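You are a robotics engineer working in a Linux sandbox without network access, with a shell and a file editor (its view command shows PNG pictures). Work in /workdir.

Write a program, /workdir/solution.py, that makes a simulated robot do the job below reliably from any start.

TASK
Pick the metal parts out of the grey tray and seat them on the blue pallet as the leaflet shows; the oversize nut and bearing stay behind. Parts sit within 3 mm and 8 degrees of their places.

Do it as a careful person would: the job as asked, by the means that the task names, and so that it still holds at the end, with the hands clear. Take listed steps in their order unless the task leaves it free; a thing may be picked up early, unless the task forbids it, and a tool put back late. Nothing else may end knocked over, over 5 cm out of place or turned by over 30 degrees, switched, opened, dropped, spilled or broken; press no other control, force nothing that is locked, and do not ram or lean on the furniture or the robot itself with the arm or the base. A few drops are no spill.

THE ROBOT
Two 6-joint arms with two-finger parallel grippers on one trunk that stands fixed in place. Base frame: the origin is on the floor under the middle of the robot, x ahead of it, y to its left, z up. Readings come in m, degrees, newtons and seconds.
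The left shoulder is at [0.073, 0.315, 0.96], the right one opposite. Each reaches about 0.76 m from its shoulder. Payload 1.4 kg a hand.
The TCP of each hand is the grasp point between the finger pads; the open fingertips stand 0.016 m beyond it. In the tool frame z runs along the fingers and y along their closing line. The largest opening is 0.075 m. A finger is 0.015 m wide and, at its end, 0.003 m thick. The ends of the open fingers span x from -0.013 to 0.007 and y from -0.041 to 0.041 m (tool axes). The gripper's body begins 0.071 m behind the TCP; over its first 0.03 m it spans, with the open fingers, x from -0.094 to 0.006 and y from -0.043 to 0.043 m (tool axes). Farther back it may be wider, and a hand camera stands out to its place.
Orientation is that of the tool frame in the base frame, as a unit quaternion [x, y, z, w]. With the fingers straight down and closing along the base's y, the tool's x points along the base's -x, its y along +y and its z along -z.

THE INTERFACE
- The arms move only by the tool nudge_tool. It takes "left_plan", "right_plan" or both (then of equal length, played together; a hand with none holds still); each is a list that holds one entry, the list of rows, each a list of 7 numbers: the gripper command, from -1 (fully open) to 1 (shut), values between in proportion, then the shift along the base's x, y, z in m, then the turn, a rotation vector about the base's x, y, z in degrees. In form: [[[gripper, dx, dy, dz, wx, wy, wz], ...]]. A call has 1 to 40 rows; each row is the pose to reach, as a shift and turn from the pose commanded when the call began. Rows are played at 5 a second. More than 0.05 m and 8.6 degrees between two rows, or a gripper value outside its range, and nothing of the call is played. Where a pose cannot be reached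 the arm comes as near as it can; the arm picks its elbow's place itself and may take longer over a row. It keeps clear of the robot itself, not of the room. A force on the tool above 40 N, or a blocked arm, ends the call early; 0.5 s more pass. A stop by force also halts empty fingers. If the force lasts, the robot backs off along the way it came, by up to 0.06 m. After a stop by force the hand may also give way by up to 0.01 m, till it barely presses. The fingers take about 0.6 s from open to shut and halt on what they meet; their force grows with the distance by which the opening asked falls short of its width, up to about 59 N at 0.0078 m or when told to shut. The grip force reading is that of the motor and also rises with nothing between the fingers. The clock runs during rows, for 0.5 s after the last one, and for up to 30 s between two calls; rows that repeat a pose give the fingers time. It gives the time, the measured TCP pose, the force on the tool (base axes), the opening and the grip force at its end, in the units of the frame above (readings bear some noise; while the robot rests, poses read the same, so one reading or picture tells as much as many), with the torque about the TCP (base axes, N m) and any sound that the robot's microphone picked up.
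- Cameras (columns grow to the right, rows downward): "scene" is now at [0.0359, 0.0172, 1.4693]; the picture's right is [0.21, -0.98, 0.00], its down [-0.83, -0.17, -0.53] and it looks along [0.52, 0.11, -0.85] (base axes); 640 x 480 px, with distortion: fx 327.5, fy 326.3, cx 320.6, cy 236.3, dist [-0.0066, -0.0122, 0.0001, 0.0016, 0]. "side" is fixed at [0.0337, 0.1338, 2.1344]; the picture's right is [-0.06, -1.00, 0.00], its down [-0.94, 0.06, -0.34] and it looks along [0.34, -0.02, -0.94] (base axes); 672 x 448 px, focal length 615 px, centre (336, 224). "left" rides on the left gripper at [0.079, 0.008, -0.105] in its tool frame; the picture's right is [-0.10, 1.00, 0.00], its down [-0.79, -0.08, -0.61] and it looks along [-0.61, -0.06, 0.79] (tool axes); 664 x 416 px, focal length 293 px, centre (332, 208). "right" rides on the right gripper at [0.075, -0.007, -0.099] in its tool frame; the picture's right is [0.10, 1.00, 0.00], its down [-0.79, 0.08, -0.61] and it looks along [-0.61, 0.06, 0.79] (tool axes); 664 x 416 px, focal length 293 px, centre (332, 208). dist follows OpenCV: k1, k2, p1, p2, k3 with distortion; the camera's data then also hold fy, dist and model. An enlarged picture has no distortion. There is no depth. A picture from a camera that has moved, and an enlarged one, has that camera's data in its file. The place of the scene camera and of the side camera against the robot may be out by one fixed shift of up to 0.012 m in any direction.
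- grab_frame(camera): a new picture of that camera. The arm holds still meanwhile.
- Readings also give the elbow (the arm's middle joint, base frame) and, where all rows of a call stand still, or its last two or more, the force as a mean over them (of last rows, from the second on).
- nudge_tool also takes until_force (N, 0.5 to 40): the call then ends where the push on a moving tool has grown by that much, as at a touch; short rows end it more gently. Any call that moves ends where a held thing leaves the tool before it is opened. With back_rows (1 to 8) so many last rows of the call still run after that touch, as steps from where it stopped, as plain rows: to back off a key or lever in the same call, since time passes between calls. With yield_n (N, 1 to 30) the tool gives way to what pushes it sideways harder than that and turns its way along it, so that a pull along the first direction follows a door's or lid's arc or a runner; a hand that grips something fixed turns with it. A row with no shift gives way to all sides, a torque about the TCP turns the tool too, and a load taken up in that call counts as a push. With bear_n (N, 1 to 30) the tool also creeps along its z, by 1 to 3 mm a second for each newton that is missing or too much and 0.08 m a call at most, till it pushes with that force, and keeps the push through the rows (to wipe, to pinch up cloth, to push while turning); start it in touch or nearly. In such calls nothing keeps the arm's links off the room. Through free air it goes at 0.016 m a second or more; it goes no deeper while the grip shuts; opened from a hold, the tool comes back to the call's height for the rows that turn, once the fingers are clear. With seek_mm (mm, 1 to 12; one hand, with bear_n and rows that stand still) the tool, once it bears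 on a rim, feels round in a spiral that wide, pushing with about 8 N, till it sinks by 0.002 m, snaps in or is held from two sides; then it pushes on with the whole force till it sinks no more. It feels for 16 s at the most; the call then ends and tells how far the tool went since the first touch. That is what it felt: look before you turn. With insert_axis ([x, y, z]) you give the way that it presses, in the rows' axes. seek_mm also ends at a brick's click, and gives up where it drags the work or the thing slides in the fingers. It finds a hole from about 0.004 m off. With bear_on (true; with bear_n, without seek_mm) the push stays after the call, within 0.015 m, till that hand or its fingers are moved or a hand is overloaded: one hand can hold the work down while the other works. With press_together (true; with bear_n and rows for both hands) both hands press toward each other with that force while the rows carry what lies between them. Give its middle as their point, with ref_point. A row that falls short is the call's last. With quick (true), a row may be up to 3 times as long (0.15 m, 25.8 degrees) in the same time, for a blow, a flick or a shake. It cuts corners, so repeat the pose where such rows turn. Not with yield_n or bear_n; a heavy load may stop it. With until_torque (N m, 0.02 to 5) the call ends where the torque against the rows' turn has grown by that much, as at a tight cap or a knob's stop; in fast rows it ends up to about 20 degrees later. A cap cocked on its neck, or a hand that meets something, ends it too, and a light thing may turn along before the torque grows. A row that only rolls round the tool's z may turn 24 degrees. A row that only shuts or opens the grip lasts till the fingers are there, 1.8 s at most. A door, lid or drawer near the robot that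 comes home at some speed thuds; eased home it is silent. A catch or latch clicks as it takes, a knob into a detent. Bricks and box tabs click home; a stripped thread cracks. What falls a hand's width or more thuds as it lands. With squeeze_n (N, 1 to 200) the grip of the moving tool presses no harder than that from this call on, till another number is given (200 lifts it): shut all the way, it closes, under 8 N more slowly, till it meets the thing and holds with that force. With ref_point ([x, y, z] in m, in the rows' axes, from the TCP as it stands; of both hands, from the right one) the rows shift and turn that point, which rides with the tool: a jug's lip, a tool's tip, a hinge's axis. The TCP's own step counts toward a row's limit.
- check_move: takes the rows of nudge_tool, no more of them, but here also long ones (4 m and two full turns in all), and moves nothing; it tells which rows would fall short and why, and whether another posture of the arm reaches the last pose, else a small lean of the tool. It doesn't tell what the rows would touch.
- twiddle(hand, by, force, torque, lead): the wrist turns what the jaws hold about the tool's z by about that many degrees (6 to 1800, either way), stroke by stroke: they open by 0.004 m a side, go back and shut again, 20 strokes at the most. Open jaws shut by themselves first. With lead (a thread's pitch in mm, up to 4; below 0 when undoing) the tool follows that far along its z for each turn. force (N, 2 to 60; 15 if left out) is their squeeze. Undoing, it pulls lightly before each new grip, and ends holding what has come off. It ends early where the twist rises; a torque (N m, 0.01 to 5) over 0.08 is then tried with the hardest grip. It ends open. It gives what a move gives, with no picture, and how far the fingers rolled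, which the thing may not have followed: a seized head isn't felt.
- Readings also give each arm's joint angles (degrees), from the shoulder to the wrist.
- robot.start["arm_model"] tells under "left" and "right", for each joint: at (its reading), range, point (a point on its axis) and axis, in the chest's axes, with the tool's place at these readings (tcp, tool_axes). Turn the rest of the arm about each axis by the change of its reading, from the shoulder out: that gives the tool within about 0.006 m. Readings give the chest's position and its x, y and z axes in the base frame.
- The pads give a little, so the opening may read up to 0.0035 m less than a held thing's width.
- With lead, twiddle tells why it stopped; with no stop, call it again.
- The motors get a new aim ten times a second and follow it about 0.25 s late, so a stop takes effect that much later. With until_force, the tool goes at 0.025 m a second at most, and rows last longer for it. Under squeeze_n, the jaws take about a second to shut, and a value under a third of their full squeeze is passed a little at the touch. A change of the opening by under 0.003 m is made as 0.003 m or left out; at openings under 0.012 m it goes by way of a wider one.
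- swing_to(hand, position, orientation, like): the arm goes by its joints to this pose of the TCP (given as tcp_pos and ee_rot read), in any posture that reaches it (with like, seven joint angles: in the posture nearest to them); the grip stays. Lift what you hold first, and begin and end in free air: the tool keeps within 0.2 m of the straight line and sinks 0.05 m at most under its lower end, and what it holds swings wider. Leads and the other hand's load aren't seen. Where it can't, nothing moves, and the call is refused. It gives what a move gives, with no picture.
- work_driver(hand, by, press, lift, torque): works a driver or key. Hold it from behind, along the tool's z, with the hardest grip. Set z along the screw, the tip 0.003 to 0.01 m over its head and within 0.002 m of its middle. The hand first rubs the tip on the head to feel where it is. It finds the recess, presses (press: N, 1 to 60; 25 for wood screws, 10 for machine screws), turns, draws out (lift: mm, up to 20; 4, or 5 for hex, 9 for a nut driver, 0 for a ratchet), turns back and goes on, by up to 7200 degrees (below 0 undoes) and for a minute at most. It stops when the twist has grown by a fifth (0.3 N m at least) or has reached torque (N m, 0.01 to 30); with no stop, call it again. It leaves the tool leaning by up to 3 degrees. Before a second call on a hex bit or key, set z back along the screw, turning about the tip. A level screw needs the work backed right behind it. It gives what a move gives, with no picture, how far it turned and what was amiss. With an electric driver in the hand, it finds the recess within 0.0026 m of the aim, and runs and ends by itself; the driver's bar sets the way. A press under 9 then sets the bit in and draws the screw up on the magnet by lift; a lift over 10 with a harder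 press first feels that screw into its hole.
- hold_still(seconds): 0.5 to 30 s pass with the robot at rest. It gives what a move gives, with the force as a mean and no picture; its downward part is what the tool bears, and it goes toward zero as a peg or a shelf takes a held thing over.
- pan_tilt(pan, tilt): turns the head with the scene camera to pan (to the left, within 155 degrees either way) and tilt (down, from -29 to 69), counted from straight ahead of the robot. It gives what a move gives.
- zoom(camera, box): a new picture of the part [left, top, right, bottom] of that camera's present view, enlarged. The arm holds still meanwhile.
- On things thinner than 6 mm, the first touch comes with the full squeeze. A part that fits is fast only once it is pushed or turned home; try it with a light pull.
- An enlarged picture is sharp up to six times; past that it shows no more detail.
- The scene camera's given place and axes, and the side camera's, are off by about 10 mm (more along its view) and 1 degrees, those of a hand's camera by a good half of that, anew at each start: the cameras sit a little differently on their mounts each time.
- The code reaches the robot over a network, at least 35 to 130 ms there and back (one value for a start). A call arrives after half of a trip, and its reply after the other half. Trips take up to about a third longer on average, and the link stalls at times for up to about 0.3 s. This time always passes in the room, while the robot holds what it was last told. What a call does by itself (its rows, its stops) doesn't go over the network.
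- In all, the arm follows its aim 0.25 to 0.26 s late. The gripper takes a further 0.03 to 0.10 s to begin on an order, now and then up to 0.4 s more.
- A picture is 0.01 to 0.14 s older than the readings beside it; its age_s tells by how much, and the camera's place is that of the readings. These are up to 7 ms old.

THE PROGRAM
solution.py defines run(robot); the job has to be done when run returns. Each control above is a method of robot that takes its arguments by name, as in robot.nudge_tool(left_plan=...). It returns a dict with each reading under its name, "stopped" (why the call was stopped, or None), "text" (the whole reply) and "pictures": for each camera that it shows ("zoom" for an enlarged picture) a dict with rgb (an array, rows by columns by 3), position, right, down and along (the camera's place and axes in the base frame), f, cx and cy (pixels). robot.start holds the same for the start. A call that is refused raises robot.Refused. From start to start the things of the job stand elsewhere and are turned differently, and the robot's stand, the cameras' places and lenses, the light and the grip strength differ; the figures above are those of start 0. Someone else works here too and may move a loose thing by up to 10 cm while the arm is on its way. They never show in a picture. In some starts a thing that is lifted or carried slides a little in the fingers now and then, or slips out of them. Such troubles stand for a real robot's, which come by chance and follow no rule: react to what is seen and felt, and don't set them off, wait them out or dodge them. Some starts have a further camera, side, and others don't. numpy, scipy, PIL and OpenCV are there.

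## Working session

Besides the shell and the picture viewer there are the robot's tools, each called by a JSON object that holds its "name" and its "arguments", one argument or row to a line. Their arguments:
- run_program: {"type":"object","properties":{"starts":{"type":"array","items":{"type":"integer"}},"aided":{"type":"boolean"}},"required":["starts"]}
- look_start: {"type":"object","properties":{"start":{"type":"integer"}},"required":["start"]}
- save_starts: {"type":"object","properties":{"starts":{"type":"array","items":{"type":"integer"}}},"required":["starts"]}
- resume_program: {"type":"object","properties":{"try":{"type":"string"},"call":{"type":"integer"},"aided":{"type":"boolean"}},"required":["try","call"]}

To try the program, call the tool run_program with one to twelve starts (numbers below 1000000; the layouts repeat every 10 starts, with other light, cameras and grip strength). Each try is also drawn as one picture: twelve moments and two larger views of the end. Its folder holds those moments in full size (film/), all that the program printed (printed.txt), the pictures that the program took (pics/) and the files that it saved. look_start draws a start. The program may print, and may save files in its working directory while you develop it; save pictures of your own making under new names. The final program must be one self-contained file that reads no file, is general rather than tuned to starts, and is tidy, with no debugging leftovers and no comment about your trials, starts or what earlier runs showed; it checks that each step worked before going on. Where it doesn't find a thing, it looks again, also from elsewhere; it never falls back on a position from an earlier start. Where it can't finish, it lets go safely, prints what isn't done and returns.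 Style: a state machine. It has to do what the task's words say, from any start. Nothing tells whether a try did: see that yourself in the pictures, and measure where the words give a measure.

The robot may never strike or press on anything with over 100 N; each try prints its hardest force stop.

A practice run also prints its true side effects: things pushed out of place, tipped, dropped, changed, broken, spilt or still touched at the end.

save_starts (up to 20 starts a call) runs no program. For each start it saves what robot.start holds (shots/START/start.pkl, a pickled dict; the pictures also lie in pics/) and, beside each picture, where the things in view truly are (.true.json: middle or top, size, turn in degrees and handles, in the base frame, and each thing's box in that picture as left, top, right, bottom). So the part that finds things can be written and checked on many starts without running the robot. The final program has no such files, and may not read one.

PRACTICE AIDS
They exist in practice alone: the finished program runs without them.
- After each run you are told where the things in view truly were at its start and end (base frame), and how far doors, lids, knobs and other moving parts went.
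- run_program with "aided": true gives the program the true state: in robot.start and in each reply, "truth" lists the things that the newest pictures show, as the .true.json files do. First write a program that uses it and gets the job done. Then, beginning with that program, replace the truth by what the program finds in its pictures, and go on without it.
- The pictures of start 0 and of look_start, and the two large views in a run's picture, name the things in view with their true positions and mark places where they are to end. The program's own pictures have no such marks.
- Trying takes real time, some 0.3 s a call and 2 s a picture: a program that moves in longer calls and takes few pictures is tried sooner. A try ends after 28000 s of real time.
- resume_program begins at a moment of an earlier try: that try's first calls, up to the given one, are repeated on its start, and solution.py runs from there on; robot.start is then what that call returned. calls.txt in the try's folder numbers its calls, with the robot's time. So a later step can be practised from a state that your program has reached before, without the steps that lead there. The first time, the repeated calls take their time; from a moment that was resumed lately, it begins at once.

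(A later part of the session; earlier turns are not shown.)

```bash
cd /workdir/dev; cat arm.py
```

```text
# ---------------------------------------------------------------- the arms

TIP = np.array([0.005, 0.0, 0.016])
FULL_OPENING = 0.075
PARK = np.array([-52, 2, 92, 80, 90, 0]) * DEG
FRICTION = np.array([0.27, 0.55, 0.38, 0.3, 0.3, 0.25]) * DEG
PLAY = np.array([0.05, 0.1, 0.1, 0.1, 0.1, 0.1]) * DEG
ERROR_SPREAD = np.repeat([0.04, 0.02, 0.025, 0.02, 0.012], [6, 4, 3, 2, 3])


def finger_back(z):
    """The tool's x of a finger's slanted edge at the tool's z."""
    return np.interp(z, [-0.054, -0.04, -0.019, 0.016], [-0.094, -0.054, -0.03, -0.005])


def finger_thickness(z):
    return np.interp(z, [-0.049, -0.011, 0.016], [0.022, 0.007, 0.003])


def loads(q):
    """Stand-ins for gravity's torque on the joints."""
    _, lean, elbow, bend, roll, _ = np.moveaxis(q, -1, 0)
    upper, fore, pitch = np.sin(lean), np.sin(lean + elbow - FORE_SKEW), lean + elbow + bend - math.pi
    hand, none = -np.sin(pitch) * np.sin(roll), 0 * lean
    return np.stack([none, upper + 0.8 * fore + 0.25 * hand - 1.3, fore + 0.3 * hand - 0.95, hand,
                     np.cos(roll) * np.cos(pitch), none], -1)


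def eased(count):
    part = np.arange(1, count + 1) / count
    return part * part * (3 - 2 * part) if count > 3 else part


def enlarged(link, camera, lens, points, most):
    """A picture of that camera, enlarged round these points as far as they allow; lens is a whole view of it."""
    if points is not None:
        pixels = np.clip(lens.pixels(points), 0, lens.size)
        half = lens.size / 2 * max(1 / most, (np.ptp(pixels, axis=0) / lens.size).max())
        if half[0] < 0.45 * lens.size[0]:
            middle = np.clip((pixels.min(0) + pixels.max(0)) / 2, half, lens.size - half)
            box = np.r_[middle - half, middle + half].round(1).tolist()
            return View(link.call("zoom", camera=camera, box=box)["pictures"]["zoom"])
    return View(link.call("grab_frame", camera=camera)["pictures"][camera])


class Arm:
    """One arm: its readings, what is known of their errors, its camera and its motion."""

    def __init__(self, link, hand):
        self.link, self.hand = link, hand
        self.read(link.robot.start)
        self.command, self.way, self.grip, self.unsure = self.q, np.zeros(6), -1.0, False
        self.lens = View(link.robot.start["pictures"][hand])
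        self.mount = inv(forward(hand, self.q)) @ self.lens.frame
        self.sightings = []
        self.adopt(np.zeros(len(ERROR_SPREAD)))

    def read(self, reply):
        q = np.radians(np.delete(reply[self.hand + "_joint angles"], 2))
        places = forward(self.hand, q + np.r_[np.zeros((1, 6)), 1e-5 * np.eye(6)])[:, :3, 3]
        slope, miss = (places[1:] - places[0]).T / 1e-5, reply[self.hand + "_tcp_pos"] - places[0]
        self.q = q + slope.T @ np.linalg.solve(slope @ slope.T + 0.02 * np.eye(3), miss)
        self.opening = reply[self.hand + "_gripper_width"]

    def adopt(self, errors):
        """Takes on these errors: the joints' offsets and sag, the base's shift and tilt, and the hand's twist."""
        self.errors, foot = errors, shoulder(self.hand)
        self.base = pose(rot([*errors[13:15], 0]), foot + errors[10:13]) @ pose(shift=-foot)
        self.twist = pose(rot(errors[15:]), TIP) @ pose(shift=-TIP)

    def drift(self, q):
        return self.errors[:6] + np.r_[0, self.errors[6:10], 0] * loads(q)

    def tool(self, q=None):
        """Where the tool truly is at these readings."""
        q = self.q if q is None else q
        return self.base @ forward(self.hand, q + self.drift(q)) @ self.twist

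    def solve(self, tools, margin=0.03):
        """The readings at which the tool truly has these poses; not a number where it cannot."""
        true = inverse(self.hand, inv(self.base) @ tools @ inv(self.twist))
        q = true - self.drift(true - self.drift(true))
        fine = ((q > LOW + margin) & (q < HIGH - margin)).all(-1) & (q[..., 2] > FORE_SKEW + 0.14 + 3 * margin)
        return np.where(fine[..., None], q, np.nan)

    def learn(self, known, view, fit):
        """Refits the arm's errors to all its sightings of things whose poses are known."""
        lever = np.eye(6)
        lever[:3, 3:] = np.cross(np.eye(3), apply(inv(fit.frame), self.tool()[:3, 3]))
        noise = 4 * fit.covariance + lever @ np.diag([0.0007 ** 2] * 3 + [0.003 ** 2] * 3) @ lever.T
        self.sightings.append((self.q, self.mount @ inv(view.frame) @ fit.frame, known,
                               np.linalg.inv(np.linalg.cholesky(noise))))
        qs, seen, knowns, weights = (np.array(column) for column in zip(*self.sightings))

        def misses(errors):
            self.adopt(errors)
            steps = step_between(self.tool(qs) @ seen, knowns)
            return np.r_[(weights @ steps[..., None]).ravel(), errors / ERROR_SPREAD]

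        self.adopt(least_squares(misses, self.errors, x_scale=0.01, loss="soft_l1", f_scale=3).x)

    def look(self, points=None, most=6.0):
        """A picture of the hand's camera: all of it, or enlarged round these points."""
        tool, opening = self.tool(), self.opening
        self.lens.frame = tool @ self.mount
        view = enlarged(self.link, self.hand, self.lens, points, most)
        view.frame, view.hides = self.lens.frame, lambda places: self.hides(apply(inv(tool), places), opening)
        return view

    def hides(self, points, opening):
        """Which points, given in the tool's frame, the fingers or the gripper's body hide from the camera."""
        eye, half, margin = self.mount[:3, 3], opening / 2, 1.2 * MM
        run = points - eye

        def crossing(axis, level):
            part = (level - eye[axis]) / np.where(np.abs(run[..., axis]) < 1e-9, 1e-9, run[..., axis])
            return (part > 0) & (part < 1), np.moveaxis(eye + part[..., None] * run, -1, 0)

        met, (x, y, z) = crossing(0, 0.007)
        hidden = met & (z < TIP[2] + margin) & (np.abs(y) > half - margin) & (np.abs(y) < half + finger_thickness(z) + margin)
        hidden |= met & (z < -0.055)
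        for side in (-1, 1):
            met, (x, y, z) = crossing(1, side * (half - 0.4 * MM))
            hidden |= met & (z < TIP[2] + margin) & (x < 0.007 + margin) & (x > finger_back(z) - margin)
        return hidden

    def send(self, commands, **options):
        """Plays joint commands as rows of tool poses; tells whether all were played."""
        steps, last = [], self.command
        for q in commands:
            gap = step_between(forward(self.hand, last), forward(self.hand, q))
            count = int(max(length(gap[:3]) / 0.044, length(gap[3:]) / 0.135)) + 1
            steps += list(np.linspace(last, q, count + 1)[1:])
            last = q
        for first in range(0, len(steps), 40):
            origin, tools = forward(self.hand, self.command), forward(self.hand, np.array(steps[first:first + 40]))
            rows = np.c_[[self.grip] * len(tools), tools[:, :3, 3] - origin[:3, 3],
                         np.degrees(rotvec(tools[:, :3, :3] @ origin[:3, :3].T))]
            if self.link.call("nudge_tool", **{self.hand + "_plan": [rows.tolist()]}, **options)["stopped"]:
                self.command, self.way, self.unsure = self.q, np.zeros(6), True
                return False
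            self.command = steps[first:first + 40][-1]
        return True

    def follow(self, path):
        """Moves through joint readings, leading each joint by its friction; tells whether it was not stopped."""
        commands, last = [], self.q
        for q in path:
            moving = np.abs(q - last) > PLAY
            self.way, last = np.where(moving, np.sign(q - last), self.way), np.where(moving, q, last)
            commands.append(q + self.way * FRICTION)
        return self.send(commands)

    def recentre(self):
        """Rocks the joints ever less until friction holds nothing back: the readings then show what is commanded."""
        swings = np.outer(np.linspace(3.5, 0, 12) * (-1) ** np.arange(12), FRICTION * [1, 1, -1, 1, 1, 1])
        if self.send(self.command + swings):
            self.command, self.way, self.unsure = self.q, np.zeros(6), False

    def swing(self, *stops, pace=0.035):
        """Moves by the joints through these readings, easing in and out; pace is the tool's step per row."""
        stops = np.array([self.q, *stops])
        tools = forward(self.hand, stops)
        gaps = step_between(tools[:-1], tools[1:])
        rows = np.max([length(gaps[:, :3]), length(gaps[:, 3:]) / 3.2, np.abs(np.diff(stops, axis=0)).max(1) / 3.7], 0)
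        rows = np.cumsum(np.r_[0, rows / pace + 1e-3])
        marks = eased(int(rows[-1] * 1.2) + 2) * rows[-1]
        if not self.follow(np.array([np.interp(marks, rows, column) for column in stops.T]).T):
            return False
        miss = step_between(tools[-1], forward(self.hand, self.q))
        if self.unsure or length(miss[:3]) > 14 * MM or length(miss[3:]) > 3 * DEG:
            if DEBUG: log('RECENTRE', miss * np.repeat([1e3, 1 / DEG], 3))
            self.recentre()
            return self.follow(np.linspace(self.q, stops[-1], 4)[1:])
        return True

    def glide(self, *tools, pace=0.012):
        """Moves the tool in straight lines through these poses; tells whether it could."""
        path, last = [], self.tool()
        for tool in tools:
            gap = step_between(last, tool)
            parts = eased(int(max(length(gap[:3]), length(gap[3:]) / 5) / pace) + 2)
            path.append(self.solve(moved(last, np.outer(parts, gap)), 0.0))
            last = tool
        path = np.concatenate(path)
        return not np.isnan(path[-1, 0]) and self.follow(path[~np.isnan(path[:, 0])])

    def alight(self, tool, rise, across, along):
        """Comes down on a pose from rise above it, anew while it misses by more than across or, in height, along.

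        Gives the pose that it aimed at in the end, or None if something is in the way.
        """
        aim = tool
        for attempt in range(5):
            if not self.glide(raised(aim, 0.01 if attempt else rise), aim):
                return None
            miss = (self.tool() - tool)[:3, 3]
            if DEBUG: log('miss', miss * 1e3)
            if length(miss) > 9 * MM:
                return None
            if length(miss[:2]) < across and abs(miss[2]) < along:
                break
            aim = pose(shift=-0.45 * miss) @ aim
        return aim

    def aim_opening(self, opening):
        """Sets the opening that the next rows ask for."""
        self.grip = float(np.clip(1 - 2 * opening / FULL_OPENING, -1, 1))

    def aimed_opening(self):
        return (1 - self.grip) / 2 * FULL_OPENING

    def set_opening(self, opening, **options):
        self.aim_opening(opening)
        return self.send([self.command] * 2, **options)

    def find_fingertips(self):
        """Places the camera on the tool by the open fingertips: the tops of what darkens when the fingers open."""
        self.set_opening(0.01)
        shut = self.look(apply(self.tool(), TIP + corners([0.012, 0.05, 0.012])))
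        self.set_opening(FULL_OPENING)
        opened = self.look(apply(self.tool(), TIP + corners([0.012, 0.05, 0.012])))
        before, after = (view.smooth(1.0).sum(-1) for view in (shut, opened))
        before = before * np.median(after[:40] / (before[:40] + 1e-4))
        dark = cv2.morphologyEx((after < 0.55 * before).astype(np.uint8), cv2.MORPH_OPEN, np.ones((3, 3), np.uint8))
        count, labels, stats, _ = cv2.connectedComponentsWithStats(dark)
        if count < 3:
            return False
        pixels = []
        for label in 1 + np.argsort(-stats[1:, cv2.CC_STAT_AREA])[:2]:
            rows, columns = np.nonzero(labels == label)
            pixels.append([columns[rows <= rows.min() + opened.focal[0] / 130].mean(), rows.min() - 0.5])
        rays = unit(opened.rays(sorted(pixels))) @ self.mount[:3, :3].T
        tips = TIP + np.outer([-1, 1], Y) * (self.opening / 2 + 1.5 * MM)
        across = np.eye(3) - rays[:, :, None] * rays[:, None, :]
        place = np.linalg.solve(across.sum(0), (across @ tips[:, :, None]).sum(0))[:, 0]
        if length(across[0] @ (tips[0] - place)) > 1.5 * MM or length(place - self.mount[:3, 3]) > 0.035:
            return False
        self.mount = pose(self.mount[:3, :3], place)
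        return True


class Head:
    """The scene camera; trim is the turn that levels it."""

    def __init__(self, link):
        self.link, self.trim = link, np.eye(4)
        self.whole, self.closeups = None, []

    def turn(self, pan, tilt):
        self.link.call("pan_tilt", pan=pan, tilt=tilt)
        self.whole = None

    def level(self, frame):
        """Turns the picture of the room about the camera until that frame stands upright; gives the frame."""
        before = self.whole.frame
        self.whole.frame = turned(before, onto(frame[:3, 2], Z))
        self.trim = self.trim @ inv(before) @ self.whole.frame
        return self.whole.frame @ inv(before) @ frame

    def look(self, points=None, most=6.0):
        view = enlarged(self.link, "scene", self.whole, points, most)
        view.frame = view.frame @ self.trim
        if points is None:
            self.whole, self.closeups = view, []
        return view

    def closeup(self, centre, radius=0.045):
        """The sharpest picture round a point, taken anew unless one since the last whole picture shows it."""
        points = centre + corners([radius, radius, 0.01])
        for view in self.closeups:
            if view.holds(view.pixels(points)).all():
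                return view
        self.closeups.append(self.look(points))
        return self.closeups[-1]


class Link:
    """The robot's calls, with the arms' readings kept up to date."""

    def __init__(self, robot):
        self.robot = robot
        self.arms = [Arm(self, hand) for hand in SIDE]
        self.head = Head(self)

    def call(self, name, **arguments):
        reply = getattr(self.robot, name)(**arguments)
        if "left_tcp_pos" in reply:
            for arm in self.arms:
                arm.read(reply)
        return reply
```

```bash
cd /workdir/dev; cat find.py
```

```text
# ---------------------------------------------------------------- finding things in pictures

def disc(radius):
    return cv2.getStructuringElement(cv2.MORPH_ELLIPSE, (2 * int(round(radius)) + 1,) * 2)


def opened(mask, radius):
    return cv2.morphologyEx(mask.astype(np.uint8), cv2.MORPH_OPEN, disc(radius)).astype(bool)


def colours(view):
    return cv2.GaussianBlur(view.rgb, (0, 0), 1).transpose(2, 0, 1)


def tint(view):
    """Each pixel's colour, whatever its brightness: the logarithms of red and green over blue."""
    light = np.log(view.smooth(1.0) + 0.004)
    return light[..., :2] - light[..., 2:]


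def blue_mask(view):
    red, green, blue = colours(view)
    return (blue - red > np.maximum(0.42 * blue, 0.15)) & (blue > green)


def warm_mask(view):
    """Bronze, brass and the red seal."""
    red, _, blue = colours(view)
    return (red - blue > 0.6 * red) & (red > 0.15)


def wood_mask(view, wood):
    """The pixels that have the table's colour, lit or in shade."""
    red, green = (tint(view) - np.log(wood[:2] / wood[2])).transpose(2, 0, 1)
    return (np.abs(red) < 0.45) & (np.abs(green - 0.55 * red) < 0.16) & (view.smooth(1.0)[..., 0] > 0.25 * wood[0])


def patches(mask, scale, least=70e-6):
    """The mask's patches of at least that area (square metres), largest first; scale is in pixels per metre."""
    mask = cv2.morphologyEx(opened(mask, 1.1 * MM * scale).astype(np.uint8), cv2.MORPH_CLOSE, disc(3 * MM * scale))
    _, labels, stats, _ = cv2.connectedComponentsWithStats(mask)
    areas = stats[1:, cv2.CC_STAT_AREA]
    return [labels == label + 1 for label in np.argsort(-areas) if areas[label] > least * scale ** 2]


def footprint(view, patch, height):
    """The middle, the long side and the heading of a patch that lies at this height."""
    flat = view.on_plane(np.argwhere(patch)[:, ::-1], height)[:, :2]
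    middle, sides, angle = cv2.minAreaRect(flat.astype(np.float32))
    return np.array([*middle, height]), sorted(sides), (angle + (90 if sides[1] > sides[0] else 0)) * DEG


def pallet_guesses(view, height=None):
    """Rough poses of the pallet, from the largest blue patches; without a height, their size tells how far off they are."""
    eye = view.frame[:3, 3]
    for patch in patches(blue_mask(view), 1 / MM)[:3]:
        middle, sides, yaw = footprint(view, patch, eye[2] - 1)
        drop = (Pallet.LENGTH + Pallet.WIDTH + 0.012) / sum(sides) if height is None else eye[2] - height
        yield pose(rot(yaw * Z), eye + drop * (middle - eye))


def tray_guesses(view, height, wood):
    """Rough poses of the tray: a bright rim with dark inside it and the table round it."""
    cell, xs, ys = 6 * MM, np.arange(0.0, 1.1, 6 * MM), np.arange(-0.9, 0.9, 6 * MM)
    pixels = view.pixels(grid(xs, ys, [height])).reshape(len(xs), len(ys), 2).astype(np.float32)
    bright = np.log(view.sample(pixels, 1.0).mean(-1) + 0.01)
    table = cv2.remap(wood_mask(view, wood).astype(np.float32), pixels[..., 0], pixels[..., 1], cv2.INTER_NEAREST)
    found = []
    for yaw in np.arange(-90, 90, 3) * DEG:
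        local = np.abs(grid(span(0.3, cell), span(0.3, cell), [0]) @ rot(yaw * Z))[:, :2]
        beyond = (local - np.array(Tray.OUTER) / 2).max(1).reshape(len(span(0.3, cell)), -1)
        rim, inside, round_it = (band / band.sum() for band in (
            (beyond > -0.014) & (beyond < 0), (beyond > -0.04) & (beyond < -0.016), (beyond > 0.003) & (beyond < 0.03)))
        score = cv2.filter2D(bright, -1, rim - inside) + cv2.filter2D(table, -1, round_it - rim - inside)
        row, column = np.unravel_index(score.argmax(), score.shape)
        found.append((score.max(), pose(rot(yaw * Z), [xs[row], ys[column], height])))
    scores, frames = (np.array(column) for column in zip(*found))
    yield from distinct(frames, scores, 3, 0.03, 0.2)


def fit_large(thing, view, starts, covariance):
    """The best fit of the pallet or the tray from these rough poses."""
    fits = [fit_edges(thing, view, start, covariance, [9, 6, 4, 3, 2, 1.5, 1, 0.8]) for start in starts]
    return max(fits, key=lambda fit: fit.count, default=Fit(thing.frame))


class Group:
    """Several things as one model, in the frame of the first."""

    def __init__(self, things):
        self.frame = things[0].frame
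        self.members = [(thing, inv(self.frame) @ thing.frame) for thing in things]

    def edges(self, eye):
        edges = Edges()
        for thing, frame in self.members:
            own, axes = thing.edges(apply(inv(frame), eye)), frame[:3, :3].T
            edges.add(apply(frame, own.points), own.along @ axes, own.out @ axes, own.look, own.seen, own.weight)
        return edges.done()


def sight(group, view, reach):
    """Fits a group in the picture of a camera that may be turned by reach (degrees) and be shifted a little."""
    eye, axes = view.frame[:3, 3], view.frame[:3, :3]
    turns = axes @ rot(grid(span(reach, 1), span(reach, 1), span(reach / 2, 4)) * DEG) @ axes.T
    nearer = np.outer(span(reach * 4 * MM, 0.018), unit(group.frame[:3, 3] - eye))
    frames = (pose(turns, eye + nearer[:, None]) @ pose(shift=-eye) @ group.frame).reshape(-1, 4, 4)
    starts = [group.frame, *distinct(frames, rank(group, view, frames, 3 * MM), 3, 0.015, 0.1)]
    return fit_large(group, view, starts, spread(Z, 0.03, 0.03, 0.1, 0.1))


def fit_gleam(part, view, reach, turn):
    """Fits round steel that lies on its side. Its outline mirrors the ground, so the band along its top has to tell."""
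    light = view.smooth(1.0) + 0.004
    near = view.silhouette(part.middle + circle(0.045, 8)[0])
    if not near.any():
        return Fit(part.frame)
    change = np.log(light / np.median(light[near], 0))
    odd = np.clip(np.maximum(np.abs(change[..., 2] - change[..., 0]) / 0.7, change.mean(-1) / 1.4), 0, 1)
    fit = Fit(part.frame)
    for reach, step, turns in ((reach, 1.5 * MM, span(turn, 5 * DEG)), (1.5 * MM, 0.3 * MM, span(4 * DEG, DEG))):
        blurred = cv2.GaussianBlur(odd, (0, 0), max(0.5, (step / 2 + 0.3 * MM) * view.scale(part.middle)))
        start = fit.frame
        centre = apply(start, part.kind.middle)
        shifts = pose(shift=grid(span(reach, step), span(reach, step), [0]) + centre)
        for angle in turns:
            frames = shifts @ pose(rot(angle * Z)) @ pose(shift=-centre) @ start
            frame, means = frames[len(frames) // 2], []
            for points in part.kind.shape.gleam(apply(inv(frame), view.frame[:3, 3]), part.up):
                pixels = view.pixels(apply(frames, points[~view.hides(apply(frame, points))])).astype(np.float32)
                means.append(cv2.remap(blurred, pixels, None, cv2.INTER_LINEAR).sum(1) / len(points) if pixels.size else 0)
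            scores = np.broadcast_to(means[0] - means[1], len(frames))
            if scores.max() > fit.share:
                fit = Fit(frames[scores.argmax()], scores.max())
    return fit


def refit(part, view, reach, turn=0.0, sink=0.7 * MM, tip=0.01):
    """The best fit of a part within a reach (m) and a turn of its supposed pose."""
    if isinstance(part.kind.shape, Turned) and part.kind.hue is None and abs(part.up[2]) < 0.9:
        return fit_gleam(part, view, reach, turn)
    turns = span(turn, 10 * DEG) if part.kind.sides or part.up[2] < 0.9 else [0.0]
    covariance = spread(part.up, 5 * MM, sink, 0.3, tip)
    fits = [fit_edges(part, view, start, covariance, [2.5, 1.5, 1])
            for start in search(part, view, part.frame, part.middle, reach, 2 * MM, turns, 2)]
    return max(fits, key=lambda fit: fit.count, default=Fit(part.frame))


def colour_match(kind, view, mask):
    """How well the colour under a mask suits a kind, from 0 to 1."""
    warm = warm_mask(view) & mask
    if warm.sum() < 0.15 * mask.sum():
        return 1.0 if kind.hue is None else 0.3
    red, green, _ = colours(view)
    return 0.3 + 0.7 * math.exp(-((np.median(green[warm] / red[warm]) - (kind.hue or 2)) / 0.2) ** 2)


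def identify(view, patch, ground, kinds):
    """The part that explains a patch of the picture best, or None."""
    middle, sides, heading = footprint(view, patch, ground.height + 10 * MM)
    light = np.sqrt(view.smooth(1.0).max(-1)) * patch
    best, best_score = None, 0.25
    for kind in kinds:
        size, match = max(2 * kind.shape.radius, kind.shape.height), colour_match(kind, view, patch)
        if not 0.6 * size < sides[1] < size + 0.04 or match < 0.4:
            continue
        for up in kind.rests:
            for yaw in (heading, heading + math.pi) if abs(up[2]) < 0.9 else (heading,):
                part = Part(kind, kind.resting(up, yaw, middle - 10 * MM * Z), ground)
                fit = refit(part, view, 10 * MM, 10 * DEG if size > 0.05 else 30 * DEG if up[2] > 0.9 else 90 * DEG)
                part.frame = fit.frame
                cover = part.cover(view, 0.5 * MM)
                explained, filled = light[cover].sum() / light.sum(), patch[cover].sum() / max(cover.sum(), 1)
                score = match * fit.share * explained ** 2 * min(1, 2 * filled)
                if DEBUG: note('identify', kind.name, view, part, fit, np.array([match, explained, filled, score]))
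                if score > best_score:
                    best, best_score = part, score
    return best


class Ground:
    """A level face that parts can rest on; things(view) masks what on it is not the face itself."""

    def __init__(self, name, things):
        self.name, self.things, self.height = name, things, None


class Scene:
    """What is known of the table and the things on it, in the head camera's levelled frame."""

    def __init__(self, head):
        self.head, self.pallet, self.tray = head, Pallet(), Tray()
        self.foam, self.deck, self.table = (Ground("tray", self.on_foam), Ground("pallet", self.on_deck),
                                            Ground("table", self.on_table))
        self.parts, self.lumps = [], []
        self.wood = self.outline = self.bare = self.tall = self.held = None

    def survey(self, hands, held=None):
        """Looks at everything anew; hands are the outlines of the parked grippers. Tells whether it found enough."""
        whole, self.held = self.head.look(), held
        if self.wood is None and not self.find_level(whole):
            return False
        if not (self.locate(self.pallet, pallet_guesses(whole, self.deck.height))
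                and self.locate(self.tray, tray_guesses(whole, self.table.height + Tray.HEIGHT, self.wood))):
            return False
        for seat in self.pallet.seats:
            seat.filled = seat.filled and (self.sits(seat, self.pallet.view) or self.sits(seat))
        self.map_table(whole, hands)
        self.find_parts()
        return True

    def find_level(self, whole):
        """Levels the head camera by the tray's rim, and learns the table's height and colour."""
        for pallet in pallet_guesses(whole):
            box = apply(pallet, self.pallet.box)
            wood = np.median(whole.smooth(1.0)[whole.silhouette(box, 0.04) & ~whole.silhouette(box, 0.01)], 0) + 0.004
            for guess in tray_guesses(whole, pallet[2, 3] - Pallet.HEIGHT + Tray.HEIGHT, wood):
                view = self.head.look(apply(guess, self.tray.box * [1.1, 1.1, 1]))
                fit = fit_large(self.tray, view, [guess], spread(Z, 0.03, 0.03, 0.1, 0.1))
                if fit.share > 0.8:
                    self.wood, self.tray.frame = wood, self.head.level(fit.frame)
                    self.table.height = self.tray.frame[2, 3] - Tray.HEIGHT
                    self.foam.height, self.deck.height = self.tray.frame[2, 3] - Tray.DEPTH, self.table.height + Pallet.HEIGHT
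                    return True
        return False

    def locate(self, thing, guesses):
        """Finds the pallet or the tray: where it was, or else near one of the guesses."""
        for guess in itertools.chain([] if thing.frame is None else [thing.frame], guesses):
            thing.view = self.head.look(apply(guess, thing.box * [1.1, 1.1, 1]))
            starts = [guess] if guess is thing.frame else [guess, guess @ pose(rot(math.pi * Z))]
            fit = fit_large(thing, thing.view, starts, spread(Z, 0.03, 0.02 * MM, 0.1, 0.0002))
            if DEBUG: note('locate', type(thing).__name__, thing.view, thing, fit)
            if fit.share > 0.65:
                thing.frame = raised(levelled(fit.frame), guess[2, 3] - fit.frame[2, 3])
                return True
        return False

    def sits(self, seat, view=None):
        """Whether a picture, or else a close-up, shows the seat's part in its place."""
        part = self.pallet.part_in(seat)
        view = view or self.head.closeup(part.middle)
        fit = fit_edges(part, view, part.frame, spread(Z, 2 * MM, 1 * MM, 0.1, 0.1), [2.5, 1.5, 1])
        top = apply(fit.frame, 2 * part.kind.middle) - apply(part.frame, 2 * part.kind.middle)
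        turn = length(step_between(part.frame, fit.frame)[3:])
        if DEBUG: note('sits', seat.kind.name, view, part, fit, top * 1e3, turn / DEG)
        return fit.share > 0.45 and length(top) < 2.5 * MM and turn < 6 * DEG

    def fixtures(self, view, margin):
        """A mask of the tray and of the pallet with all that can stand on it."""
        pallet = self.pallet.box + np.outer(self.pallet.box[:, 2] == 0, 0.015 * Z)
        return np.any([view.silhouette(apply(self.tray.frame, self.tray.box), margin),
                       view.silhouette(apply(self.pallet.frame, pallet), margin),
                       *(part.cover(view, margin) for part in self.pallet.seated())], 0)

    def map_table(self, whole, hands):
        """Finds the table's outline, its bare places, and what stands tall on it."""
        fixtures = self.fixtures(whole, 6 * MM)
        wood = wood_mask(whole, self.wood)
        top = patches(opened(wood, 2) | fixtures, 1 / MM)[0]
        self.outline = whole.on_plane(cv2.convexHull(np.argwhere(top & wood)[:, ::-1])[:, 0], self.table.height)
        other = whole.silhouette(self.outline) & ~top & ~np.any([whole.silhouette(hand, 0.04) for hand in hands], 0)
        self.bare, self.tall = top & wood & ~fixtures, opened(other, 0.04 * whole.scale(self.pallet.frame[:3, 3]))
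        self.tall = cv2.dilate(self.tall.astype(np.uint8), disc(12)).astype(bool) & other

    def on_foam(self, view):
        region = view.silhouette(self.tray.outline(Tray.FOAM, Tray.DEPTH, -3 * MM))
        region &= view.silhouette(self.tray.outline(Tray.INNER, 0, -2 * MM))
        light = view.smooth(1.5).max(-1)
        return region & ((light > 2.6 * np.median(light[region]) + 0.004) | warm_mask(view)) if region.any() else region

    def on_deck(self, view):
        region = view.silhouette(apply(self.pallet.frame, self.pallet.box * [0.98, 0.97, 0]))
        for hull in self.pallet.features():
            region &= ~view.silhouette(hull, 1.5 * MM)
        return region & ~blue_mask(view)

    def on_table(self, view):
        region = view.silhouette(self.outline - 0.015 * unit(self.outline - self.outline.mean(0))) & ~self.fixtures(view, 3 * MM)
        return region & ~wood_mask(view, self.wood)

    def missing(self):
        """The kinds of which fewer parts are known than the kit has."""
        known = [part.kind for part in self.parts + self.pallet.seated() + [self.held] if part]
        return [kind for kind in KINDS.values() if known.count(kind) < kind.count]

    def still_there(self, part):
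        views = {self.foam: self.tray.view, self.deck: self.pallet.view}
        view = views.get(part.ground) or self.head.closeup(part.middle)
        fit = refit(part, view, 8 * MM, 10 * DEG)
        part.frame = fit.frame
        cover = part.cover(view)
        things = part.ground.things(view) & cover
        if DEBUG: note('still', part.kind.name, view, part, fit, things.sum() / cover.sum())
        return fit.share > 0.4 and things.sum() > 0.2 * cover.sum() and colour_match(part.kind, view, things) > 0.4

    def find_parts(self):
        self.parts, self.lumps = [part for part in self.parts if self.still_there(part)], []
        for ground, view in ((self.foam, self.tray.view), (self.deck, self.pallet.view), (self.table, self.head.whole)):
            if self.missing():
                self.sweep(ground, view)

    def strays(self, ground, view, place):
        """The patches on a ground that no known part explains."""
        mask = ground.things(view)
        for part in self.parts:
            mask &= ~part.cover(view, 2.5 * MM)
        return patches(mask, view.scale(place))

    def sweep(self, ground, view):
        """Takes a close look at each stray patch on a ground."""
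        for patch in self.strays(ground, view, self.tray.frame[:3, 3]):
            middle, sides, _ = footprint(view, patch, ground.height + 10 * MM)
            if sides[1] > 0.12 or sides[0] < 6 * MM or any(length(part.middle - middle) < 0.02 for part in self.parts):
                continue
            close = self.head.closeup(middle)
            near = close.silhouette(middle + circle(sides[1] / 2, 8)[0])
            sharp = max(self.strays(ground, close, middle), key=lambda mask: (mask & near).sum(), default=~near)
            part = identify(close, sharp, ground, self.missing()) if (sharp & near).any() else None
            (self.parts if part else self.lumps).append(part or (middle, sides[1] / 2))
```

```bash
cd /workdir/dev; cat plan.py
```

```text
# ---------------------------------------------------------------- room for the hands

def hand_points(arm, opening):
    """Points on the fingers, the gripper's body and the camera, in the tool's frame."""
    points = []
    for z in np.array([16, 10, 3, -5, -13, -21, -30, -40, -54]) * MM:
        xs = np.linspace(finger_back(z), 0.007, int((0.007 - finger_back(z)) / 0.011) + 2)
        points.append(grid(xs, np.outer([-1, 1], opening / 2 + np.array([0, finger_thickness(z)])).ravel(), [z]))
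    body = grid(np.linspace(-0.094, 0.006, 8), np.linspace(-0.052, 0.052, 8), [-0.065])
    wall = body[(np.abs(body[:, 0] + 0.044) > 0.049) | (np.abs(body[:, 1]) > 0.051)]
    lens = arm.mount[:3, 3]
    points += [body, *(wall - back * Z for back in (0.03, 0.065, 0.11)),
               apply(arm.mount, grid(*[[-0.014, 0, 0.014]] * 2, [0.002, -0.026])),
               np.linspace(lens, [0, lens[1], -0.12], 6)[1:]]
    return np.vstack(points)


class Relief:
    """The heights of all that stands on the table, widened by several margins."""

    CELL, CORNER, SHAPE = 2 * MM, np.array([0.0, -0.8]), (450, 800)
    MARGINS = np.array([2, 4, 6, 10, 14, 24, 44]) * MM

    def __init__(self, scene, without=()):
        table, pallet, tray, whole = scene.table.height, scene.pallet, scene.tray, scene.head.whole
        self.places = grid(*(np.arange(count) for count in self.SHAPE)).reshape(*self.SHAPE, 2) * self.CELL + self.CORNER
        pixels = whole.pixels(np.dstack([self.places, np.full(self.SHAPE, table)])).astype(np.float32)
        self.bare, tall = (cv2.remap(mask.astype(np.uint8), pixels, None, cv2.INTER_NEAREST) for mask in (scene.bare, scene.tall))
        self.heights = (table + 0.3 * tall).astype(np.float32)
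        self.paint(tray.outline(Tray.OUTER), tray.frame[2, 3])
        self.paint(tray.outline(Tray.FOAM), scene.foam.height, 1)
        self.paint(apply(pallet.frame, pallet.box), scene.deck.height)
        for seat in pallet.seats:
            if seat.pin and seat not in without:
                self.paint(apply(pallet.frame, seat.middle + circle(seat.pin[0], 12)[0]), scene.deck.height + seat.pin[1])
        for middle, radius in scene.lumps:
            self.paint(middle + circle(radius, 12)[0], middle[2] + 0.02)
        for part in scene.parts + pallet.seated():
            if part not in without:
                for piece in sorted(apply(part.frame, np.array(part.kind.shape.pieces)), key=lambda p: p[:, 2].max()):
                    self.paint(piece, piece[:, 2].max())
        self.widened = np.dstack([cv2.dilate(self.heights, disc(margin / self.CELL)) for margin in self.MARGINS])

    def paint(self, points, height, bare=0):
        outline = cv2.convexHull(np.round((points[:, :2] - self.CORNER)[:, ::-1] / self.CELL * 8).astype(np.int32))
        cv2.fillConvexPoly(self.heights, outline, float(height), cv2.LINE_8, 3)
        cv2.fillConvexPoly(self.bare, outline, bare, cv2.LINE_8, 3)

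    def cells(self, places):
        cells = np.clip((places[..., :2] - self.CORNER) / self.CELL + 0.5, 0, np.array(self.SHAPE) - 1).astype(int)
        return cells[..., 0], cells[..., 1]

    def clearance(self, tools, points, landing=False):
        """The margin that points of the tool keep in each pose; when landing, the fingertips need it only sideways."""
        places = apply(tools.astype(np.float32), points)
        above = np.clip((0.01 - points[:, 2:]) / 0.03, 0 if landing else 1, 1) * self.MARGINS
        clear = (self.widened[self.cells(places)] + above.astype(np.float32) < places[..., 2:]).all(-2)
        return np.r_[0, self.MARGINS][clear.sum(-1)]


def perch(arm, q, height):
    """Readings that raise the tool from these to a height: nearly straight up if the arm can, else by its shoulder."""
    tool = arm.tool(q)
    inward = unit((shoulder(arm.hand) - tool[:3, 3]) * [1, 1, 0])
    tools = pose(shift=np.outer([0, 0.01, 0.02, 0.035, 0.05], inward)) @ raised(tool, max(0, height - tool[2, 3]))
    leaning_back = q - np.outer(np.arange(60) * DEG, [0, 1, 0, 0, 0, 0])
    lifted = leaning_back[np.argmax(arm.tool(leaning_back)[:, 2, 3] >= height)]
    return next((straight for straight in arm.solve(tools) if not np.isnan(straight[0])), lifted)


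def route(arm, relief, goal, points, wanted=14 * MM):
    """The stops of the lowest way to these readings that keeps the tool's points clear, or None."""
    lowest = arm.tool(np.array([arm.q, goal]))[:, 2, 3].min()
    best, best_cost = None, 50.0
    for rise in (0, 0.02, 0.04, 0.07, 0.1, 0.14, 0.18, 0.24):
        stops = [arm.q, *(perch(arm, end, lowest + rise) for end in (arm.q, goal) if rise), goal]
        way = np.concatenate([np.linspace(a, b, int(np.abs(b - a).max() / 0.03) + 2) for a, b in zip(stops, stops[1:])])
        tools = arm.tool(way)
        places = apply(tools, points[[0, -1]])
        away = np.minimum(length((places - places[0])[..., :2]).max(1), length((places - places[-1])[..., :2]).max(1))
        need = np.minimum(wanted, 0.5 * away)
        room = relief.clearance(tools, points)
        cost = rise + 100 * np.maximum(1 - (room + 1e-4) / (need + 1e-4), 0).max() ** 2
        if cost < best_cost:
            best, best_cost = stops[1:], cost
    return best


def viewpoints(arm, relief, thing, count):
    """Readings, as unlike each other as they can be, from which the hand's camera sees the middle of a thing."""
    dice = np.random.default_rng(0)
    heading = math.atan2(*(thing.frame[:3, 3] - shoulder(arm.hand))[1::-1])
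    yaw, pitch, roll, far, across, below = dice.uniform([-1.9, -0.3, -0.5, 0.2, -0.35, -0.5], [1.9, 0.3, 0.5, 0.4, 0.35, -0.1],
                                                        (1500, 6)).T
    turn = about(Z, heading) @ about(-Y, pitch + 0.2) @ about(X, roll) @ about(Z, yaw) @ DOWN @ arm.mount[:3, :3]
    sight = (turn @ unit(np.c_[across, below, 1 + 0 * far])[..., None])[..., 0]
    tools = pose(turn, thing.frame[:3, 3] - far[:, None] * sight) @ inv(arm.mount)
    qs = arm.solve(tools, 0.08)
    fine = ~np.isnan(qs[:, 0]) & (sight[:, 2] < -0.6) & (tools[:, 2, 3] < thing.frame[2, 3] + 0.25)
    fine &= (qs[:, 0] > -0.7) & (tools[:, 1, 3] * SIDE[arm.hand] < 0.1)
    qs, tools = qs[fine], tools[fine]
    room = relief.clearance(raised(tools, -0.03), hand_points(arm, FULL_OPENING))
    qs, tools = qs[room > 0.04], tools[room > 0.04]
    chosen = [np.argmin(np.abs(qs[:, 5]) + np.abs(qs[:, 4] - math.pi / 2) - 5 * tools[:, 2, 3])] if len(qs) else []
    while 0 < len(chosen) < count:
        chosen.append(length((qs[:, None] - qs[chosen]) * [1.5, 1.5, 1.5, 1, 1, 0.5]).min(1).argmax())
    return list(qs[chosen])


# ---------------------------------------------------------------- choosing grips and places

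PAD = np.array([-0.0005, 0.0, 0.011])
GAP, LIFT = 6 * MM, 0.026
RELAY, DEAD_END = 3.0, 40.0


class Grip:
    """The tool's pose in a part's frame, the width between the pads, and a cost for being less sure than the best."""

    def __init__(self, frame, width, cost=0.0):
        self.frame, self.width, self.cost = frame, width, cost
        self.opening = min(width + 2 * GAP, FULL_OPENING)


def grips(kind):
    """The ways to take a part: the pads on its axis, the tool pitched about their closing line."""
    pitches = [0, 12, 22, 32] + ([40, 45, 50, 55, 65, 78, 90, 102, 115] if kind.name == "screw" else [])
    ends = np.array([[0.007, 0, TIP[2]], [finger_back(TIP[2]), 0, TIP[2]]]) - PAD
    for rank_, (turn, width, tip_height) in enumerate(kind.holds):
        for pitch in sorted({side * value for value in pitches for side in (-1, 1)}):
            axes = tool_turn(0, pitch * DEG)
            tips, side = ends @ axes.T, np.sign(pitch)
            back = max(0, (side * tips[:, 0]).max() + 2 * MM - width * MM / 2) if abs(pitch) > 35 else 0
            pad = np.array([-side * back, 0, tip_height * MM - tips[:, 2].min()])
            yield Grip(pose(rot(turn * DEG * Z)) @ pose(axes, pad - axes @ PAD), width * MM,
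                       3.0 * rank_ + 2.0 * (-48 < pitch < -35))


class Move:
    """An arm's pose for taking a part or for putting it down, with the part's pose and the cost of all that follows."""

    def __init__(self, cost=math.inf, arm=None, grip=None, frame=None, seat=None):
        self.cost, self.arm, self.grip, self.frame, self.seat = cost, arm, grip, frame, seat


class Planner:
    """Finds the easiest way to bring one part to its seat: at once, or by way of a bare place that both arms reach."""

    def __init__(self, arms, scene, part, seat, dice=None):
        self.arms, self.scene, self.part, self.seat, self.dice = arms, scene, part, seat, dice
        self.relief = Relief(scene, (part, seat))
        self.grips = list(grips(part.kind))

    def efforts(self, arm, grip, frames):
        """For each pose of the part, the least effort of holding it there, and the look-alike pose that it takes."""
        turns = self.part.kind.turns
        rises = (frames[:, 2, :3] @ (turns @ grip.frame)[:, :3, :3]).transpose(1, 0, 2)
        index = np.nonzero((rises[..., 2] < -0.5) & (np.abs(rises[..., 1]) < 0.13))
        tools = frames[index[0]] @ (turns @ grip.frame)[index[1]]
        q = np.stack([arm.solve(tools, 0.04), arm.solve(raised(tools, LIFT), 0.015)])
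        fine = ~np.isnan(q).any((0, 2))
        index, q, tools = tuple(column[fine] for column in index), q[1, fine], tools[fine]
        room = self.relief.clearance(tools, hand_points(arm, grip.opening), landing=True)
        strain = ((q[:, 4] - math.pi / 2) / 1.2) ** 2 + (q[:, 5] / 2.4) ** 4 + 3 * np.maximum(0.8 - q[:, 2], 0)
        costs = np.full(rises.shape[:2], math.inf)
        costs[index] = (np.where(room > 0, np.interp(room / MM, [2, 4, 6, 10, 14], [10, 3, 1.2, 0.3, 0]), math.inf)
                        + strain + 6 * (1 + tools[:, 2, 2]))
        if self.dice:
            costs += self.dice.uniform(0, 1.5) + self.dice.uniform(0, 1.0, costs.shape)
        return costs.min(1), frames @ turns[costs.argmin(1)]

    def seating(self, arm, grip):
        costs, frames = self.efforts(arm, grip, raised(self.scene.pallet.frame @ self.seat.frame, [2 * MM]))
        return Move(costs[0], arm, grip, raised(frames[0], -2 * MM), self.seat)

    def bare_poses(self, up):
        """Poses of the part, resting this way round, well inside the bare places that the arms reach."""
        kind, relief = self.part.kind, self.relief
        free = cv2.erode(relief.bare, disc(0.02 / relief.CELL)).astype(bool) & (relief.widened[..., 4] < relief.heights + MM)
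        places = np.dstack([relief.places, relief.heights])[::12, ::12][free[::12, ::12]]
        reaches = np.array([length(places[:, :2] - shoulder(arm.hand)[:2]) for arm in self.arms])
        places = places[(reaches.min(0) < 0.55) & (reaches.max(0) < 0.8)]
        yaws = np.arange(0, 360 if abs(up[2]) < 0.9 else 360 / (kind.sides or 24), 20 if abs(up[2]) < 0.9 else 15) * DEG
        frames = kind.resting(up, yaws, places[:, None]).reshape(-1, 4, 4)
        return frames[free[relief.cells(apply(frames, kind.shape.hull[::3]))].all(1)]

    def spots(self):
        """Poses of the part on bare places, and the cost of bringing it from each to its seat."""
        frames = self.bare_poses(self.part.kind.rests[0])
        holds = list(itertools.product(self.arms, self.grips))
        efforts = np.array([self.efforts(arm, grip, frames)[0] + grip.cost for arm, grip in holds])
        held = np.array([self.seating(arm, grip).cost for arm, grip in holds])
        for _ in range(3):
            lying = (efforts + held[:, None]).min(0) + RELAY
            held = np.minimum(held, (efforts + lying).min(1, initial=math.inf))
        return frames, np.minimum(lying, DEAD_END)

    def placing(self, arm, grip, to_seat=True):
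        """Where the part goes next when this arm holds it so."""
        direct = self.seating(arm, grip) if to_seat else Move()
        if direct.cost < RELAY + 1 or not len(self.spots[0]):
            return direct
        frames, onward = self.spots
        costs, frames = self.efforts(arm, grip, frames)
        best = (costs + onward).argmin()
        return min(direct, Move(costs[best] + onward[best], arm, grip, frames[best]), key=lambda move: move.cost)

    def taking(self):
        """Which arm takes the part, and how."""
        moves = []
        for arm, grip in itertools.product(self.arms, self.grips):
            costs, frames = self.efforts(arm, grip, self.part.frame[None])
            moves.append(Move(costs[0] + grip.cost, arm, grip, frames[0]))
        best = Move()
        for move in sorted(moves, key=lambda move: move.cost):
            if move.cost < best.cost:
                move.cost += self.placing(move.arm, move.grip).cost
                best = min(best, move, key=lambda move: move.cost)
        return best
```

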